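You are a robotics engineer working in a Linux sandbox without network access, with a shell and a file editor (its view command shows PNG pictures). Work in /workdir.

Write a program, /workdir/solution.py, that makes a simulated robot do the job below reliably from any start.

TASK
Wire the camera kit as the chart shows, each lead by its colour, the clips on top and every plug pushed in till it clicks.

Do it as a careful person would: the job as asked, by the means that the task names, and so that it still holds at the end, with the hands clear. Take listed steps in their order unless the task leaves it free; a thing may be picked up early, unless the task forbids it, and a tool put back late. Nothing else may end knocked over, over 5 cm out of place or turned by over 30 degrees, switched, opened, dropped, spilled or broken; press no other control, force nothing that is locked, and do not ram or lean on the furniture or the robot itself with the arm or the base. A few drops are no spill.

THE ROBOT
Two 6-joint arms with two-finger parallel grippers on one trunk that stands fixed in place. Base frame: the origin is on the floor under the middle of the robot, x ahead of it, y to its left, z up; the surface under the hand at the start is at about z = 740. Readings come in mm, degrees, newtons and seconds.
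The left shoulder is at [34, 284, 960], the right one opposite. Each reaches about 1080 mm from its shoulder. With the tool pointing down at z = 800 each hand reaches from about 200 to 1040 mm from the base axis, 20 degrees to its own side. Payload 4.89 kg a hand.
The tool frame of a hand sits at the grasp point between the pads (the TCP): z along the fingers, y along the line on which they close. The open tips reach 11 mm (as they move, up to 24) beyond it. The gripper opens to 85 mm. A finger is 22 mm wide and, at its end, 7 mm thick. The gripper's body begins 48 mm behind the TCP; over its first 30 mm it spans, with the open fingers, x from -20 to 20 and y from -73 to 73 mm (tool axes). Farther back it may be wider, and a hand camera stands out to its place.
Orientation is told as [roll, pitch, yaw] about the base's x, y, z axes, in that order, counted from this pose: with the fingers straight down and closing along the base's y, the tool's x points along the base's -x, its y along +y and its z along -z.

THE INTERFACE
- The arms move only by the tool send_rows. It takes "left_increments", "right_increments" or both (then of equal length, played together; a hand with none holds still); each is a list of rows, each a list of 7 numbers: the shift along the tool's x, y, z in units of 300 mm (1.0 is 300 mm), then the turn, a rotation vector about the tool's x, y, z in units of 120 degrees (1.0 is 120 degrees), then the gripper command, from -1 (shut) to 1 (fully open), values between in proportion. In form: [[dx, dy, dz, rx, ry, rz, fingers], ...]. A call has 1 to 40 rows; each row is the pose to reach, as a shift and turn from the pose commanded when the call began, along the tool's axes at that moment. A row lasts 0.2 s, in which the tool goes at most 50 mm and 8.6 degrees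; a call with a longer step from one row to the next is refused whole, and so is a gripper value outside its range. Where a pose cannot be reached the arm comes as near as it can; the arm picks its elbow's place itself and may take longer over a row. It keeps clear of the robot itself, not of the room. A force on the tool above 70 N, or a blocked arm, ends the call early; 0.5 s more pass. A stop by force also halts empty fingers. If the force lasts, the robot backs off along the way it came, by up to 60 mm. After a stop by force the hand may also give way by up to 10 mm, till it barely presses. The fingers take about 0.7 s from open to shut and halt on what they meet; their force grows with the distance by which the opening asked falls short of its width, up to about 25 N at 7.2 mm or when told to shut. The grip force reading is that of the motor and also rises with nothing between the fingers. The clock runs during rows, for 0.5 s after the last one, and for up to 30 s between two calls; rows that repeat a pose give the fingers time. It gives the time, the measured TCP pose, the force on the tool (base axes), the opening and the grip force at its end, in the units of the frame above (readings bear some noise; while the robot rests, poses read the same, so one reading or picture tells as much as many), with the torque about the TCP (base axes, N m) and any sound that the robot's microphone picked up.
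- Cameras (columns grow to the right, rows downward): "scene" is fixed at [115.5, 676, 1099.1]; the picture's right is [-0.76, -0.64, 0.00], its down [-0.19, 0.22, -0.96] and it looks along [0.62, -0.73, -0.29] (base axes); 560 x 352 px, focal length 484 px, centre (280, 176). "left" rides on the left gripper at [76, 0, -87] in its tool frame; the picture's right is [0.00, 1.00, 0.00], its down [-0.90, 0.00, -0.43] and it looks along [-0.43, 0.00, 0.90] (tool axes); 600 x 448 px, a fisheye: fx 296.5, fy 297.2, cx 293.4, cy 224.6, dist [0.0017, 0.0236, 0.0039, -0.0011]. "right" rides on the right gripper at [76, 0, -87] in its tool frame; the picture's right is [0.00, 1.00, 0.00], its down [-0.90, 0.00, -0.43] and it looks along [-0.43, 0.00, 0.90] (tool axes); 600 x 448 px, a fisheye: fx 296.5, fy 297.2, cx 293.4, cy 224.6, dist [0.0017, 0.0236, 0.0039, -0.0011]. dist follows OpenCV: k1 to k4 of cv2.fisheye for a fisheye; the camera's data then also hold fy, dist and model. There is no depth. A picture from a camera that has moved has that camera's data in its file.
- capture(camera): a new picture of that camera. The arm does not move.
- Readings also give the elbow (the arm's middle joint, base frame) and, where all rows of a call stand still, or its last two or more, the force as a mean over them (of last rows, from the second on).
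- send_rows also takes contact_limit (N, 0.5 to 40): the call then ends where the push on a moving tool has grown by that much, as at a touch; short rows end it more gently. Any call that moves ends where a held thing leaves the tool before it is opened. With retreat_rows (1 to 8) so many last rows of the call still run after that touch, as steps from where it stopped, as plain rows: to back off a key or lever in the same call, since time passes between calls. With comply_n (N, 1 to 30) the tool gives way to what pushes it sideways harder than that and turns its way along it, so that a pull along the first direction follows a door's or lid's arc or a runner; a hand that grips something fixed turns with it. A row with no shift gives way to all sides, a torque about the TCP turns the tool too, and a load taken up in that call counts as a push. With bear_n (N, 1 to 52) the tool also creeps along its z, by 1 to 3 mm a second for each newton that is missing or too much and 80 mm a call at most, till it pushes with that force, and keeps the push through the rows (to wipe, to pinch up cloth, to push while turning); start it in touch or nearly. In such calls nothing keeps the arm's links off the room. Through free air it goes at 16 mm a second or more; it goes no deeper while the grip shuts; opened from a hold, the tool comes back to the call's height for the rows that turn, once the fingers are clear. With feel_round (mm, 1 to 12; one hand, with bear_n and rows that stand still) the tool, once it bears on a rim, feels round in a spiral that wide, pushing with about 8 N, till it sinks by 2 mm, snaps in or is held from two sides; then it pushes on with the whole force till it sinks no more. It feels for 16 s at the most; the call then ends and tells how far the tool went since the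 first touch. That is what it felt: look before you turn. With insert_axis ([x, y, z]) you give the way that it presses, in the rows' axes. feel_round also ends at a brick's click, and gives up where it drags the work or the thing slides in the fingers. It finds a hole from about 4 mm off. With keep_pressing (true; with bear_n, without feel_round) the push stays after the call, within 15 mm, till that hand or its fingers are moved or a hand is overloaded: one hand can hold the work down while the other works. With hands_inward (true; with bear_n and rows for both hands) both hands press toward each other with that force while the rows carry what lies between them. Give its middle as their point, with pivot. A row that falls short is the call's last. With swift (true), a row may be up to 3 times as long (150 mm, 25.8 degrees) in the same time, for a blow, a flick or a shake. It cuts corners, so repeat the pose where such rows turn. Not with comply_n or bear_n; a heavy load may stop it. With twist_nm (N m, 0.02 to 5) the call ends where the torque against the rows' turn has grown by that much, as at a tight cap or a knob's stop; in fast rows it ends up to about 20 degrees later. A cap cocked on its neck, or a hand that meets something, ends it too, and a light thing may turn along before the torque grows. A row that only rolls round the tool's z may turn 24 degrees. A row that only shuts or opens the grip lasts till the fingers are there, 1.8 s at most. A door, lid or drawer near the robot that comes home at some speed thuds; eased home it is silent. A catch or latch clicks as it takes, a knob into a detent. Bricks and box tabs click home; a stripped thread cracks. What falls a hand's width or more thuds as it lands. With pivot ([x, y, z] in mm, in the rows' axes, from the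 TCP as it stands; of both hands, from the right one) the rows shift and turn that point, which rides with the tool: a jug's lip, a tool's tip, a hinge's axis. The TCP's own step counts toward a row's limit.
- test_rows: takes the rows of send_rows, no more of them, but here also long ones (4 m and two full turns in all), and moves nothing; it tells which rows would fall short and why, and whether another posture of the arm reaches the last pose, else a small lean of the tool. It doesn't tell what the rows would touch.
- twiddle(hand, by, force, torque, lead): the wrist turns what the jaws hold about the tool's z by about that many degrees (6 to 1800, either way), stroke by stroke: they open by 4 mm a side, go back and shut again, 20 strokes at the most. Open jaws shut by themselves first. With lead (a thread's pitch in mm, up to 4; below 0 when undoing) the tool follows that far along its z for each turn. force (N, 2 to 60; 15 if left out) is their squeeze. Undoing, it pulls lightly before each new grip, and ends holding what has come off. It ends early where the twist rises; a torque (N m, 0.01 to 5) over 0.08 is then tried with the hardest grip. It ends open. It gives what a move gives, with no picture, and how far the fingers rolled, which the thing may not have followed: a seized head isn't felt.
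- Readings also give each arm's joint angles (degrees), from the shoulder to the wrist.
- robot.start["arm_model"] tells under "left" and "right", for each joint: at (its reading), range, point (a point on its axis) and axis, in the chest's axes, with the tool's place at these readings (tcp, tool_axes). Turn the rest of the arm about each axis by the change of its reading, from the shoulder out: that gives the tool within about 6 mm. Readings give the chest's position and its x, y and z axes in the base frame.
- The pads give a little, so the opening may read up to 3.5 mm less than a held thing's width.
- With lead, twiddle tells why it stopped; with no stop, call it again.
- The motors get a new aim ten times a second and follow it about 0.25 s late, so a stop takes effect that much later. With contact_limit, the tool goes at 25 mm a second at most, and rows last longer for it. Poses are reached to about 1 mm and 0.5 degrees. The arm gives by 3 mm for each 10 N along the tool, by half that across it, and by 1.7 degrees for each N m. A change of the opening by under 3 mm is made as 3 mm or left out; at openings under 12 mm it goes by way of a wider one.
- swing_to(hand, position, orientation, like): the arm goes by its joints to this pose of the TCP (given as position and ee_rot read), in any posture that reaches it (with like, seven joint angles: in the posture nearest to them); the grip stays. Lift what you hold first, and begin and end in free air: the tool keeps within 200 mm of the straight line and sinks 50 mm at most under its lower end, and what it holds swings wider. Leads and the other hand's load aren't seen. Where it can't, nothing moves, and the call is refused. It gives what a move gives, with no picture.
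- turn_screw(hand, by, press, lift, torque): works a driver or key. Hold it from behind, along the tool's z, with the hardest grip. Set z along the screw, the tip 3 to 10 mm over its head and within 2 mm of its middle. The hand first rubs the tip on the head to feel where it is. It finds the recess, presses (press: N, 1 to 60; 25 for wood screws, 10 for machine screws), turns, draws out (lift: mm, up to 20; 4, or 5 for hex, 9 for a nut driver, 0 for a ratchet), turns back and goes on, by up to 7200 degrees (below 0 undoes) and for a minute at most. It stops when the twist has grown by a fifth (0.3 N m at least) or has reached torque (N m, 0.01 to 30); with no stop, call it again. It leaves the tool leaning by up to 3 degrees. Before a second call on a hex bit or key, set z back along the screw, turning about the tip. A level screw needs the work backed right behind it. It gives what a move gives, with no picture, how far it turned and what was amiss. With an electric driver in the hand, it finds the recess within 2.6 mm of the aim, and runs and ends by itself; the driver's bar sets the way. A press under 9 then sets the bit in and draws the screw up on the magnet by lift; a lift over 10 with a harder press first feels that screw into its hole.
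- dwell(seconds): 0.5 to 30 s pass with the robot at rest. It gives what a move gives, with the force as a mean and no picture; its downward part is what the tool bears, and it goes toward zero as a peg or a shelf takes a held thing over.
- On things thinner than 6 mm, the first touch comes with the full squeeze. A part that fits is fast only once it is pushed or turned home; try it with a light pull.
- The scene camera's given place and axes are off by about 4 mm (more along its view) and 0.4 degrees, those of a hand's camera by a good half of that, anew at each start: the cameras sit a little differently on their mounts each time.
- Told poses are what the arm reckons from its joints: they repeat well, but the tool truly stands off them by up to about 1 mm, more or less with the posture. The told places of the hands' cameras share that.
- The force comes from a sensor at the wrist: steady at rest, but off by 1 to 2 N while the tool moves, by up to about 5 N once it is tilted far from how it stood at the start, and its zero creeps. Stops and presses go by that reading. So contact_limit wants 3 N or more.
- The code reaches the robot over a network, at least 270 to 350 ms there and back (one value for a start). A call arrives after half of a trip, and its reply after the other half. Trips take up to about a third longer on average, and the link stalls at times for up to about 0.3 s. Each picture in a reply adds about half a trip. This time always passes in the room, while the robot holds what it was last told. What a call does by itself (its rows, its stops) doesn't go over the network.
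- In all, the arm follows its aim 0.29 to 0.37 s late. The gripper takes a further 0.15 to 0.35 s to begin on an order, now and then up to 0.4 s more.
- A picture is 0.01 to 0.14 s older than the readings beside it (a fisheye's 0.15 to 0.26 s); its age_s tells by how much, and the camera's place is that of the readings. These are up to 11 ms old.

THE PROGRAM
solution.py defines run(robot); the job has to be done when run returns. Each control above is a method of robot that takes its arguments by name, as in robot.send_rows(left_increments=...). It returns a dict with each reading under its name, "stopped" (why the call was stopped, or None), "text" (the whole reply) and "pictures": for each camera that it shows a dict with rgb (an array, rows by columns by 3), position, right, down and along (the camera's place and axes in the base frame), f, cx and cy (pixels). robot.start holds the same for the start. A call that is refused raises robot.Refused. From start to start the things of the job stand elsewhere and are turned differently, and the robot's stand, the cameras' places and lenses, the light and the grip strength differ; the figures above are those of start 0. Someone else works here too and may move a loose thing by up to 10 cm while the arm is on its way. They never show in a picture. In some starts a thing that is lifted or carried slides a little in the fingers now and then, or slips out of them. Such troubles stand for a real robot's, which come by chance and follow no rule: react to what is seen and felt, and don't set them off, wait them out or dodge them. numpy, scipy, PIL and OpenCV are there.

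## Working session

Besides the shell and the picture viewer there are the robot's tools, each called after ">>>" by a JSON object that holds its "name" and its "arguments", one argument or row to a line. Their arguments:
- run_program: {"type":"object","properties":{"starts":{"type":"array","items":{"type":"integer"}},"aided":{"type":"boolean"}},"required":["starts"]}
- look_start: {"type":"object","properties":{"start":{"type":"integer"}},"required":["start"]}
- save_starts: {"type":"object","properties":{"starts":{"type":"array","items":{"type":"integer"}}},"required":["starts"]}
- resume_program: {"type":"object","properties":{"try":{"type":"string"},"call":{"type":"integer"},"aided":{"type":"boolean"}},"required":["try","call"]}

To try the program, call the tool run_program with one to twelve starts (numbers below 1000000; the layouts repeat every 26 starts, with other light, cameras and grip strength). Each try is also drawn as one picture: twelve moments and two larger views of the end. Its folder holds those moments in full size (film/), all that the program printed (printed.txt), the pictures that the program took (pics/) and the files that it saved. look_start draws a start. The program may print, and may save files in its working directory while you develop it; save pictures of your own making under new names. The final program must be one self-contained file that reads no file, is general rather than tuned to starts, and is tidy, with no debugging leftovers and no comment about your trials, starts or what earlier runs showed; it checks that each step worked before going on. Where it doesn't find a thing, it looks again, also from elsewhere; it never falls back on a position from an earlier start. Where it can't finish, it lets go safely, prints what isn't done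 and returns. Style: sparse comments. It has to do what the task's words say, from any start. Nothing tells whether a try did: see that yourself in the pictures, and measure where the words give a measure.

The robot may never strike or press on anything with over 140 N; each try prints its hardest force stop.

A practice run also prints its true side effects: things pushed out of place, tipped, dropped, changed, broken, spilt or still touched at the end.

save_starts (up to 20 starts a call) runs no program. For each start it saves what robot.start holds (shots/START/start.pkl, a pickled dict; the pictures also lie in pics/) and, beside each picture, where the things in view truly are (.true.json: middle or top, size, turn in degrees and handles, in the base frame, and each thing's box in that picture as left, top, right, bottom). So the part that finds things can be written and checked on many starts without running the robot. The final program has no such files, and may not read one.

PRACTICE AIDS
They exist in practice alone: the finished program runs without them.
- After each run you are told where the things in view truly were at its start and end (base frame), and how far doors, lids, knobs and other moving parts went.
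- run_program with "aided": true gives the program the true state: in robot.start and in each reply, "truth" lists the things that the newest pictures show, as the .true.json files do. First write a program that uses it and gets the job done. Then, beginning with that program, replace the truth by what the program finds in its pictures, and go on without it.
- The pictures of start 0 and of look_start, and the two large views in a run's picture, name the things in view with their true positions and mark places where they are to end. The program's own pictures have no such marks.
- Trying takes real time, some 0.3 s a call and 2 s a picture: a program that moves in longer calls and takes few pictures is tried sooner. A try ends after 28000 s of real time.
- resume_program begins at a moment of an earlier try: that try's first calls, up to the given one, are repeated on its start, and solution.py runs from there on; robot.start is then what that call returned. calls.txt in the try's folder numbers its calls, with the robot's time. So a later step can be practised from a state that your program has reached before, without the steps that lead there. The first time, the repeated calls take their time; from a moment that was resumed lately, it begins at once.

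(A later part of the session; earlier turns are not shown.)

```bash
cd /workdir && ls && wc -l src/*.py && cat build.sh && cat src/a_head.py src/g_job.py
```

```text
__pycache__
base.py
build.sh
cal.py
crop.py
dbg.py
ds.py
ds2.py
ev.py
ev2.py
ev3.py
ev4.py
geo.py
inhand.py
lg.py
lib.py
mont.py
old
pics
rp.py
runs
seq.py
shots
show.py
sm.py
solution.py
src
start0
t1.py
t10.py
t11.py
t12.py
t13.py
t2.py
t3.py
t4.py
t5.py
t6.py
t7.py
t8.py
t9.py
tbl.py
top.py
v
   90 src/a_head.py
  118 src/b_cam.py
  116 src/c_kit.py
  198 src/d_plug.py
   98 src/e_surface.py
  169 src/f_hand.py
  536 src/g_job.py
   38 src/z_log.py
 1363 total
#!/bin/bash
cd /workdir
if [ "$1" = final ]; then cat src/[a-y]_*.py | grep -v '# dbg$' > solution.py; else cat src/[a-y]_*.py src/z_log.py > solution.py; fi
python3 -m py_compile solution.py && wc -l solution.py
"""Wires the camera kit: five leads, each from its device to the switch, as on the chart.

Units are mm and degrees. The kit's axes run into the sockets, to the left and up from the table.
"""
from dataclasses import dataclass
from itertools import permutations, product

import cv2
import numpy as np
from scipy.ndimage import map_coordinates
from scipy.optimize import least_squares
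from scipy.spatial.transform import Rotation

# Each lead's sockets, the left one first.
CHART = {
    "red": ("DOOR", "port 1"),
    "yellow": ("YARD", "port 2"),
    "green": ("TILL", "port 4"),
    "blue": ("UPLINK", "RECORDER"),
    "black": ("DC IN", "SUPPLY"),
}

# The kit's front, counted to the left from the switch's port 1.
SOCKETS = {"DOOR": 294.0, "YARD": 190.0, "TILL": 86.0, "port 1": 0.0, "port 2": -29.0, "port 4": -87.0,
           "UPLINK": -116.3, "DC IN": -152.5, "RECORDER": -250.0, "SUPPLY": -437.5}
# Right end, left end, depth, and the front's lightness and blueness against the table.
CASES = [(252, 336, 84, 0.0, 0.25), (148, 232, 84, 0.0, 0.25), (44, 128, 84, 0.0, 0.25),
         (-172, 20.5, 90, -0.9, 0.9), (-363, -196, 110, -1.2, 0.25), (-481, -393, 110, -0.3, 0.35)]
CASE_HEIGHT = 50.0
DOME_TOP = 100.0
SOCKET_HEIGHT = 26.0

TABLE = 740.0
# The part of the table that leads may lie on, in the kit's axes.
WORKTOP = np.array([[-500.0, -660.0], [0.0, 510.0]])
# A lead's length between the points that the fingers take.
LEAD = 435.0
CABLE = 4.4

# The point between the shut pads that takes a plug's axis, and the fingertips, in the tool frame.
PINCH = np.array([0.0, 0.0, 18.3])
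TIP = 24.3
NARROW = 20.0
HOVER = 118.0
LEANS = (-5.0, -14.0)
CAMERA_AT = np.array([76.0, 0.0, -87.0])
CAMERA_AXES = np.array([[0.0, 1.0, 0.0], [-0.9026, 0.0, -0.4305], [-0.4305, 0.0, 0.9026]])
UP = np.array([0.0, 0.0, 1.0])
FINGERS_DOWN = np.diag([-1.0, 1.0, -1.0])


def orientation(yaw, lean, roll=0.0):
    return Rotation.from_euler("xyz", [roll, lean, yaw], degrees=True).as_matrix() @ FINGERS_DOWN


def heading(yaw):
    """Level unit vectors ahead and to the left."""
    c, s = np.cos(np.radians(yaw)), np.sin(np.radians(yaw))
    return np.array([c, s, 0.0]), np.array([-s, c, 0.0])


def wrap(angle, period=360.0):
    return (angle + period / 2) % period - period / 2


def ramp(value, low, high):
    return np.clip((value - low) / (high - low), 0.0, 1.0)


def lattice(*axes):
    return np.stack(np.meshgrid(*axes, indexing="ij"), -1).astype(float)


def at_height(point, height):
    return np.array([point[0], point[1], TABLE + height])


def apart(a, b):
    """Level distance."""
    return np.linalg.norm((a - b)[..., :2], axis=-1)


def disk(size):
    return cv2.getStructuringElement(cv2.MORPH_ELLIPSE, (size, size))


def pixels(image, uv, order=1):
    return map_coordinates(image, [uv[..., 1], uv[..., 0]], order=order, mode="nearest")


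@dataclass
class Hold:
    """A way to take a plug or a cable; raised keeps the fingertips above cables that lie beside it."""
    hand: Hand
    spot: np.ndarray
    yaw: float
    lean: float
    width: float = 0.0
    raised: bool = False

    def stop(self):
        return at_height(self.spot, standing(self.lean)), self.yaw, self.lean


def unwound(plug, socket):
    """The plug's yaw, counted so that turning it to its socket doesn't wind the cable."""
    outward = 50 if socket == CHART[plug.colour][0] else -50
    return outward + wrap(plug.yaw - outward)


class Job:
    def __init__(self, robot):
        self.robot = robot
        self.sounds = []
        self.hands = [Hand(robot, side, self.sounds) for side in ("left", "right")]
        self.hand = self.lead = self.kit = self.surface = None
        self.plugged = set()
        self.loose = {colour: [] for colour in CHART}
        self.setbacks = dict.fromkeys(CHART, 0)
        self.misses = []
        self.chance = np.random.default_rng(0)

    def open_sockets(self, colour):
        return [name for name in CHART[colour] if name not in self.plugged]

    def seated(self, colour):
        return [Plug(colour, self.kit.socket(name, 28), self.kit.yaw) for name in CHART[colour] if name in self.plugged]

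    def heard(self, sound, since=0):
        return any(sound in text for text in self.sounds[since:])

    # Getting about

    def park(self, hand):
        rest = np.array([500.0, 520.0 * hand.sign, TABLE + 290])
        if np.linalg.norm(hand.aim[0] - rest) > 20:
            hand.travel(rest, 0, 0)

    def use(self, hand):
        for other in self.hands:
            if other is not hand:
                self.park(other)
        self.hand = hand

    def effort(self, hand, *stops):
        """How awkward some stops are for a hand; infinite where it doesn't reach."""
        stretch = max(hand.stretch(*stop) for stop in stops)
        return 3 * stretch + 0.4 * (hand is not self.hand) if stretch < 1 else np.inf

    def collides(self, place, yaw, lean, plugged):
        points = self.kit.local(place + (GRIPPER_POINTS - PINCH) @ orientation(yaw, lean).T)[:, None]
        stiff_ends = [([-58, SOCKETS[name] - 2, 15], [-42, SOCKETS[name] + 2, SOCKET_HEIGHT + 2]) for name in plugged]
        boxes = np.array([*self.kit.solids(plugged), *stiff_ends])
        return bool(np.any(np.all((points > boxes[:, 0] - 1.5) & (points < boxes[:, 1] + 1.5), axis=2)))

    # Looking

    def survey(self):
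        for x, y, height, lean in ((645, 40, 275, -22), (605, -60, 305, -30), (620, 140, 245, -12)):
            move_together(self.robot, {hand: [(at_height([x, y + 230 * hand.sign], height), 0, lean)] for hand in self.hands})
            views = [hand.look() for hand in self.hands]
            self.kit = find_kit(views)
            if self.kit:
                self.surface = Surface(self.kit)
                move_together(self.robot, {hand: [(self.kit.place([-250, 190 * hand.sign - 70, 285]), self.kit.yaw, 0)] for hand in self.hands})
                for view in views + [hand.look() for hand in self.hands]:
                    self.note(view)
                return True
        return False

    def note(self, view):
        """Brings the surface and the loose plugs up to date with a view."""
        def in_plain_sight(plug):
            around = plug.at + lattice([-25, 0, 25], [-25, 0, 25], [0])[:, :, 0]
            return view.sample(view.free, around).min() > 0.9 and apart(plug.at, view.origin) < 0.9 * (view.origin[2] - TABLE)

        view.classify(self.kit.hidden(self.plugged))
        self.surface.update(view, self.plugged)
        for colour in CHART:
            wanted = len(self.open_sockets(colour))
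            found = find_plugs(view, colour, self.kit) if wanted else []
            earlier = [plug for plug in self.loose[colour] if not in_plain_sight(plug)]
            kept = []
            for plug in sorted(found + earlier, key=lambda p: p.range / 1500 - p.score - 0.25 * p.fresh):
                if all(apart(plug.at, other.at) > 25 or (plug in found) == (other in found) for other in kept):
                    kept.append(plug)
            self.loose[colour] = kept[:wanted]

    def disturbed(self, colour):
        self.surface.moved(colour)
        for plugs in self.loose.values():
            for plug in plugs:
                plug.fresh = False

    def look_over(self, ahead, left):
        """A wide view round a place given in the kit's axes."""
        stop = self.kit.place([ahead, left, 285]), self.kit.yaw, 0
        self.use(min(self.hands, key=lambda hand: self.effort(hand, stop)))
        self.hand.travel(*stop)
        self.note(self.hand.look())

    def hover(self, hold):
        """A close view from above a hold."""
        self.use(hold.hand)
        self.hand.travel(at_height(hold.spot + 10 * heading(hold.yaw)[0], HOVER), hold.yaw, hold.lean)
        self.note(self.hand.look())

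    def viewpoint(self, spot, yaw):
        """A hold to look at a spot from, along a heading if a hand reaches that."""
        holds = [Hold(hand, spot, angle, LEANS[0]) for angle in (yaw, wrap(yaw, 180), self.kit.yaw) for hand in self.hands]
        return min(holds, key=lambda hold: min(self.effort(hold.hand, hold.stop()), 9 + hold.hand.stretch(*hold.stop())) + 0.5 * (hold.yaw != yaw))

    def trace(self, end):
        return self.surface.trace(end.colour, end.at - 20 * heading(end.yaw)[0], end.yaw + 180)

    def locate(self, colour):
        """A lead's loose plugs as they lie now; one that isn't seen is put, with no score, where the cable ends."""
        def seen():
            return [plug for plug in self.loose[colour] if plug.fresh]

        wanted = len(self.open_sockets(colour))
        hints = [end.at for end in self.loose[colour] + self.seated(colour)] or [self.kit.socket(name, 120) for name in CHART[colour]]
        x, y, _ = self.kit.local(np.mean(hints, 0))
        for ahead, left in ((np.clip(x - 60, -300, -180), y), (-150, y + 170), (-150, y - 170), (-290, 200), (-290, -330)):
            self.look_over(ahead, np.clip(left, -500, 380))
            known = seen() + self.seated(colour)
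            if len(known) == 1:
                spots, yaws = self.trace(known[0])
                guess = Plug(colour, spots[-1] + 20 * heading(yaws[-1])[0], wrap(yaws[-1]))
                if len(spots) > 55 and self.kit.on_worktop(guess.at):
                    self.hover(self.viewpoint(guess.at, self.kit.yaw))
                    return (seen() + [guess])[:wanted]
            if len(known) == 2:
                return seen()
        return (seen() + [guess])[:wanted] if len(known) == 1 else []

    def close_look(self, plug, socket):
        """The plug as seen from right above it; None if it is no longer there."""
        for _ in range(3):
            self.hover(self.hold_on(plug, socket) or self.viewpoint(plug.at, unwound(plug, socket)))
            near = [p for p in self.loose[plug.colour] if p.fresh and p.range < 300 and apart(p.at, plug.at) < 60]
            if not near:
                return None
            last, plug = plug, min(near, key=lambda p: apart(p.at, plug.at))
            if apart(plug.at, last.at) < 20 and abs(wrap(plug.yaw - last.yaw)) < 30:
                break
        return plug

    # Choosing

    def next_lead(self):
        """The first of the order in which the leads get least in each other's way."""
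        left = [colour for colour in CHART if self.open_sockets(colour)]
        traces = {colour: [self.trace(plug)[0] for plug in self.loose[colour]] for colour in left}
        if_later, if_earlier = {}, {}
        for other in CHART:
            loop, obstacles = self.kit.loop(other), self.surface.obstacles([other])
            for colour in set(left) - {other}:
                plugs = self.loose[colour]
                if_later[other, colour] = 0.6 * sum(self.surface.clutter(obstacles, p.at, p.yaw, 14, 28).sum() > 15 for p in plugs)
                if_later[other, colour] += 0.5 * any(self.surface.covers(obstacles, colour, spots) for spots in traces[colour])
                gaps = np.array([apart(loop, p.at).min() for p in plugs])
                if_earlier[other, colour] = np.sum(0.5 * ramp(gaps, 45, 18) + 0.15 * ramp(gaps, 120, 20))

        def trouble(order):
            total = 0.25 * max(0, self.setbacks[order[0]] - 2) - 1.5 * bool(self.seated(order[0])) - 0.5 * (order[0] == self.lead)
            for i, colour in enumerate(order):
                total += (1 - 0.03 * i) * sum((if_earlier if other in order[:i] else if_later)[other, colour] for other in all_but(colour))
            return total

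        print("order", min(permutations(left), key=trouble), {k: round(float(v), 1) for k, v in if_later.items() if v > 0})  # dbg
        return min(permutations(left), key=trouble)[0]

    def pair_up(self, colour, plugs):
        """Each loose plug with its socket, so that the cable needn't cross itself; the one to do first comes first."""
        sockets = self.open_sockets(colour)
        if len(plugs) < 2:
            return list(zip(plugs, sockets))
        turns = [np.diff(self.trace(plug)[1]).sum() if plug.score else 0 for plug in plugs]
        winding = turns[0] - turns[1]
        if (winding if abs(winding) > 120 else self.kit.local(plugs[0].at)[1] - self.kit.local(plugs[1].at)[1]) < 0:
            plugs = plugs[::-1]

        def upset(first):
            """How much the other plug is crossed or dragged if this one goes first."""
            socket, other = self.kit.socket(sockets[first], 36), plugs[1 - first].at
            beside = self.kit.local(socket)[1] - self.kit.local(other)[1]
            return max(0, 70 - beside * (1 - 2 * first)) * 2 + max(0, apart(socket, other) - 200)

        return [(plugs[i], sockets[i]) for i in sorted((0, 1), key=upset)]

    def tolerance(self, colour):
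        """The clutter put up with at a hold; it grows while a lead makes no headway."""
        return 12 + 10 * max(0, self.setbacks[colour] - 3)

    def hold_on(self, plug, socket):
        """The best hold to take a plug to its socket with; None if it can't be taken as it lies."""
        if not plug.score:
            return None
        shape, yaw = shape_of(plug.colour), unwound(plug, socket)
        obstacles = self.surface.obstacles(all_but(plug.colour))
        options = [(np.inf, None)]
        for back in (0, 3, 6):
            spot, width = plug.at - back * heading(yaw)[0], 2 * shape.half_width
            barred, cables = self.surface.clutter(obstacles, spot, yaw, width, shape.tip + back, plug.range < 300)
            for hand, lean in product(self.hands, LEANS):
                hold = Hold(hand, spot, yaw, lean, width, cables > 10)
                if barred < self.tolerance(plug.colour) and not self.collides(*hold.stop(), self.plugged):
                    effort = self.effort(hand, hold.stop(), (self.kit.socket(socket, 12 + back), self.kit.yaw, lean))
                    options.append((barred / 10 + min(cables, 20) / 15 + back / 8 - lean / 8 + effort, hold))
        return min(options, key=lambda option: option[0])[1]

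    def place_costs(self, plug, socket, yaw):
        """Places round a plug, and how badly it would lie at each with that yaw."""
        places = plug.at + lattice(*[np.arange(-240, 241, 6)] * 2, [0]).reshape(-1, 3)
        places = places[self.kit.on_worktop(places, 25) & (self.kit.local(places)[:, 0] < -58)]
< truncated lines 375-411 >
...= cost + lengths / (250 if width > CABLE else 120) + 1.2 * ramp(-moves @ heading(plug.yaw)[0], 0, 120)
                cost += abs(upright - turn) / 60
            elif turn == 0:
                cost = cost + 1 + lengths / 120 + 20 * (moves @ (spot - plug.at) < 0.8 * lengths * apart(spot, plug.at))
            else:
                continue
            cost += abs(back) / 80 + 0.4 * raised + sum(1.5 * (apart(spot, missed) < 12) for missed in self.misses)
            cost += sum(20 * (apart(goals, end.at) > LEAD - back - 80) for end in self.seated(plug.colour))
            cost += self.chance.uniform(0, 0.2 * self.setbacks[plug.colour])
            options += [(cost[i], back, spot, way, width, raised, goals[i], turn) for i in np.argsort(cost)[:60:12] if cost[i] < 20]
        for _, back, spot, way, width, raised, goal, turn in sorted(options, key=lambda option: option[0]):
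            for yaw, lean in product(sorted((wrap(way), wrap(way + 180)), key=lambda yaw: abs(yaw + turn / 2)), (0, LEANS[1])):
                stops = (at_height(spot, standing(lean)), yaw, lean), (at_height(goal, standing(lean)), yaw + turn, lean)
                hand = min(self.hands, key=lambda hand: self.effort(hand, *stops))
                if self.effort(hand, *stops) < np.inf and not any(self.collides(*stop, self.plugged) for stop in stops):
                    print("  pull plan", plug.colour, self.kit.local(spot)[:2].round(), round(yaw), (goal - spot)[:2].round(), "back", back, "turn", round(turn), "raised", raised, "cost", round(_, 2), len(options))  # dbg
                    return Hold(hand, spot, yaw, lean, width, raised), -np.clip(2 * back, 0, 45) * heading(way)[0], goal, turn
        return None

    # Handling

    def take(self, hold):
        """Sets the fingertips down at a hold and shuts them; whether they then hold a thing of the right width."""
        hand, (low, yaw, lean) = self.hand, hold.stop()
        hand.opening = opening_for(hold.width)
        hand.move((at_height(low, HOVER - 25), yaw, lean), (low + 20 * UP, yaw, lean), step=28)
        touched = not hand.move((low + (CABLE + 0.6 if hold.raised else -5) * UP, yaw, lean), step=4, contact_limit=5)
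        height = hand.position[2] - low[2]
        if height < 0.55 * hold.width:
            if touched:
                hand.move((low + (height + 0.8 * (height < 5)) * UP, yaw, lean))
            hand.grip(0.0)
            print("  take", round(height, 1), hand.width)  # dbg
            if hold.width - 2.5 < hand.width < hold.width + 1.3:
                self.misses.clear()
                return True
        print("  no hold", round(height, 1), hand.width)  # dbg
        self.misses.append(hold.spot)
        hand.let_go(NARROW)
        return False

    def set_down(self):
        """Lowers what is held to the table, and lets go."""
        hand = self.hand
        hand.point = PINCH
        place, yaw, lean = hand.aim
        if hand.width > 2:
            hand.move((at_height(place, standing(lean) + 0.5), yaw, lean), step=4, contact_limit=4)
        hand.let_go(NARROW + 4)

    def carry(self, goal, yaw, lean):
        """Takes what is held over the other leads to a goal, lower if its cable is held down; False if it snags or is lost."""
        hand, width, origin = self.hand, self.hand.width, self.hand.aim[0]
        for rise in sorted({np.clip(0.6 * apart(origin, goal) - 48, 0, 90), 0}, reverse=True):
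            place, first_yaw, _ = hand.aim
            start, end = self.kit.local(place), self.kit.local(goal)
            leave, arrive = (np.array([min(point[0], -45), point[1], 48]) for point in (start, end))
            arch = [(leave + share * (arrive - leave) + rise * UP, first_yaw + share * (yaw - first_yaw)) for share in (0.1, 0.85)]
            path = [([start[0], start[1], 48], first_yaw), (leave, first_yaw), *arch, (arrive, yaw), (end, yaw)]
            stops = [(self.kit.place(point), angle, lean) for point, angle in path]
            if rise and max(hand.stretch(*stop) for stop in stops[2:4]) > 0.99:
                continue
            arrived = hand.move(*stops, step=25, contact_limit=6)
            if hand.width < width - 2.5:
                return False
            if arrived:
                return True
            print("  snag", round(rise), hand.force, self.kit.local(hand.position).round())  # dbg
        slack = (origin - hand.aim[0]) * [1, 1, 0]
        hand.shift(slack * min(1, 30 / max(np.linalg.norm(slack), 1)), step=10)
        return False

    def shift(self, plug, socket):
        """Brings a plug to lie where it can be taken, by a hold on it or on its cable."""
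        plan = self.plan_shift(plug, socket)
        if not plan:
            print("  no pull")  # dbg
            return
        hold, slide, goal, turn = plan
        if hold.width == CABLE or hold.hand is not self.hand:
            self.hover(hold)
        if hold.width == CABLE:
            hold.spot, hold.yaw, sure = self.surface.cable_at(plug.colour, hold.spot, hold.yaw)
            clutter = self.surface.clutter(self.surface.obstacles(all_but(plug.colour)), hold.spot, hold.yaw, CABLE).sum()
            print("  cable", self.kit.local(hold.spot)[:2].round(), round(hold.yaw), round(sure, 2), round(clutter))  # dbg
            if sure < 0.5 or clutter > 1.5 * self.tolerance(plug.colour):
                self.misses.append(hold.spot)
                return
        if not self.take(hold):
            return
        self.disturbed(plug.colour)
        start, yaw, lean = self.hand.aim
        if self.hand.move((start + 5 * UP, yaw, lean), (start + slide + 10 * UP, yaw, lean), step=10, contact_limit=6):
            self.carry(at_height(goal, 25), yaw + turn, lean)
        plug.at = plug.at + (self.hand.aim[0] - start) * [1, 1, 0]
        self.set_down()

    def ease(self):
        """Takes the push off a plug."""
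        ahead = heading(self.kit.yaw)[0]
        if self.hand.force @ ahead < -4:
            self.hand.shift(0.16 * (self.hand.force @ ahead) * ahead)

    def push_in(self, mouth, lean):
        """Feels the held plug's nose into the mouth and pushes it home; True at the click."""
        hand, yaw, since = self.hand, self.kit.yaw, len(self.sounds)
        ahead, left = heading(yaw)

        def depth():
            return (hand.position - mouth) @ ahead

        for sideways, upward in ((0, 0.9), (0, 3), (0, -1.5), (2.5, 0.9), (-2.5, 0.9)):
            aim = mouth + sideways * left + upward * UP
            hand.move((aim - 6 * ahead, yaw, lean), step=10)
            error = hand.aim[0] - hand.position
            aim = aim + error - (error @ ahead) * ahead
            hand.move((aim - 3 * ahead, yaw, lean), (aim + 8 * ahead, yaw, lean), step=2, contact_limit=10)
            print("  in", sideways, upward, round(depth(), 1), hand.force, self.sounds[since:])  # dbg
            if depth() < 3.5:
                continue
            for tilt in (0, -3.5, 3.5, -6):
                if tilt:
                    hand.move((aim + (depth() - 0.5) * ahead, yaw, lean + tilt))
                hand.move((aim + 21 * ahead, yaw, lean + tilt), step=2, contact_limit=24)
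                print("  home", tilt, self.kit.local(hand.position - mouth + self.kit.origin).round(1), hand.force, self.sounds[since:])  # dbg
                if self.heard("snap", since) or self.heard("click", since):
                    self.ease()
                    return True
                if depth() < 6 or hand.width < 10:
                    break
            if depth() >= 6:
                break
        hand.shift(-(depth() + 20) * ahead, step=4)
        return False

    def line_up(self, colour, socket, origin, axes, give):
        """Finds the held plug and the socket in a picture: the mouth and the lean that levels the plug, or None if they don't fit.

        origin and axes tell how the plug is expected to sit in the tool frame, give how far its height may be off.
        """
        hand, kit, shape = self.hand, self.kit, shape_of(colour)
        ahead, left = heading(kit.yaw)
        mouth, lean = kit.socket(socket), hand.aim[2]
        for _ in range(3):
            view = hand.look()
            view.classify(kit.hidden(self.plugged))
            seen, seen_axes, dip, match = fit_held(view, shape, view.tcp + view.tool @ origin, axes @ view.tool.T, give)
            nose = seen + shape.tip * seen_axes[0]
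            mouth, contrast = find_socket(view, kit, socket, mouth)
            print("  nose moved", (view.tool.T @ (nose - view.tcp) - hand.point).round(1), "dip", round(dip, 1), "match", round(match, 2), "socket", (mouth - kit.socket(socket)).round(1), round(contrast, 2), held_rightly(view, colour, seen, seen_axes), round(getattr(view, "clip", 0), 2))  # dbg
            if match < 0.5 or contrast < 0.4 or not held_rightly(view, colour, seen, seen_axes):
                return None
            # A finger may hide the edge of a mouth that lies to one side.
            if abs((mouth - nose) @ left) < 1.2 + 2 * (contrast > 0.93):
                break
            hand.move((mouth - 20 * ahead, kit.yaw, lean))
        hand.point = view.tool.T @ (nose - view.tcp)
        level = lean - dip * ramp(abs(dip), 0.5, 2)
        home = mouth + (shape.tip - shape.front) * ahead + orientation(kit.yaw, level) @ (PINCH - hand.point), kit.yaw, level
        return (mouth, level) if -9 < dip < 16 and hand.stretch(*home) < 1.01 and not self.collides(*home, []) else None

    def connect(self, plug, socket, hold):
        """Takes a plug and plugs it in; one that doesn't go in is laid down in front of its socket."""
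        colour, shape, hand = plug.colour, shape_of(plug.colour), hold.hand
        if hand is not self.hand:
            self.hover(hold)
        taken = self.take(hold)
        self.disturbed(colour)
        if not taken:
            return False
        self.loose[colour] = [other for other in self.loose[colour] if apart(other.at, plug.at) > 10]
        tcp, tool = hand.measured
        origin, axes = tool.T @ (at_height(plug.at, shape.half_height) - tcp) * [1, 0, 1], orientation(0, hold.lean)
        hand.point = origin + shape.tip * axes[0]
        if self.carry(self.kit.socket(socket, 20), self.kit.yaw, hold.lean):
            aim = self.line_up(colour, socket, origin, axes, 1.5 if hold.raised else 0.45)
            if aim and self.push_in(*aim):
                self.plugged.add(socket)
                hand.let_go(NARROW)
                return True
            hand.move((self.kit.socket(socket, 28), self.kit.yaw, hold.lean), step=5, contact_limit=6)
        else:  # dbg
            print("  carry failed", hand.force, hand.width, hand.reply["stopped"])  # dbg
        self.set_down()
        self.loose[colour].append(Plug(colour, at_height(hand.aim[0], shape.half_height), hand.aim[1]))
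        return False

    def step(self, colour):
        """Plugs in one end of a lead, or else brings a plug to lie better; whether a plug went in."""
        def trouble(pair):
            hold = self.hold_on(*pair)
            return hold.raised if hold else 2

        pairs = self.pair_up(colour, self.locate(colour))
        print(colour, self.setbacks[colour], [(s, self.kit.local(p.at)[:2].round().tolist(), round(p.yaw), round(float(p.score), 2), int(trouble((p, s)))) for p, s in pairs])  # dbg
        if not pairs:
            return False
        glimpsed, socket = min(pairs, key=trouble)
        plug = self.close_look(glimpsed, socket) if glimpsed.score else glimpsed
        if plug is None:
            print("  gone")  # dbg
            if self.setbacks[colour] % 2:
                self.shift(Plug(colour, glimpsed.at, glimpsed.yaw), socket)
            return False
        hold = self.hold_on(plug, socket)
        print("  close", self.kit.local(plug.at)[:2].round(1), round(plug.yaw), round(plug.score, 2), self.surface.clutter(self.surface.obstacles(all_but(colour)), plug.at, plug.yaw, 14, 28, True).round(), hold and (hold.hand.side, round(apart(hold.spot, plug.at)), hold.raised, hold.lean))  # dbg
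        if hold and self.setbacks[colour] % 4 != 3:
            return self.connect(plug, socket, hold)
        self.shift(plug, socket)
        return False

    # Checking

    def press(self, socket):
        """Takes a seated plug once more and pushes it home; a socket with nothing to take counts as open again."""
        place, yaw = self.kit.socket(socket, 25), self.kit.yaw
        hand, lean = min(((hand, lean) for lean in LEANS for hand in self.hands), key=lambda o: self.effort(o[0], (place, yaw, o[1])) - o[1])
        self.use(hand)
        hand.travel(at_height(place, HOVER - 25), yaw, lean)
        hand.move((place + 30 * UP, yaw, lean))
        if hand.move((place, yaw, lean), step=4, contact_limit=5):
            hand.grip(0.0)
        home, since = False, len(self.sounds)
        if 11 < hand.width < 15.5:
            hand.shift(16 * heading(yaw)[0], step=2, contact_limit=22)
            home = self.heard("snap", since) or (hand.position - place) @ heading(yaw)[0] < 6
            self.ease()
        print("press", socket, hand.width, self.kit.local(hand.position).round(1), home, self.sounds[since:])  # dbg
        hand.let_go(NARROW)
        if not home:
            self.plugged.discard(socket)

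    def in_doubt(self):
        """The sockets that a last look doesn't show their lead coming out of."""
        self.surface.sharpness[:] = 0
        for left in sorted((150, -270), key=lambda left: apart(self.kit.place([0, left, 0]), self.hand.tcp)):
            self.look_over(-110, left)
        before = lattice(np.arange(-62, -47, 2), np.arange(-9, 10), [0])[:, :, 0]
        return [name for colour, sockets in CHART.items() for name in sockets
                if self.surface.sample(self.surface.layers[colour], self.kit.socket(name) + before).max(1).mean() < 0.3]

    def work(self):
        for _ in range(60):
            if self.heard("pop"):
                self.sounds.clear()
                for socket in [name for name in SOCKETS if name in self.plugged]:
                    self.press(socket)
            elif len(self.plugged) < len(SOCKETS):
                self.lead = self.next_lead()
                self.setbacks[self.lead] = 0 if self.step(self.lead) else self.setbacks[self.lead] + 1
            else:
                for socket in self.in_doubt():
                    self.press(socket)
                if len(self.plugged) == len(SOCKETS) and not self.heard("pop"):
                    return

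    def finish(self):
        if self.hand and self.hand.opening == 0:
            self.set_down()
        for hand in self.hands:
            self.park(hand)


def run(robot):
    job = Job(robot)
    try:
        if job.survey():
            job.work()
    except robot.Refused as refusal:
        print("a move was refused:", refusal)
    job.finish()
    missing = [name for name in SOCKETS if name not in job.plugged]
    if missing:
        print("not done: no plug in", ", ".join(missing))
```

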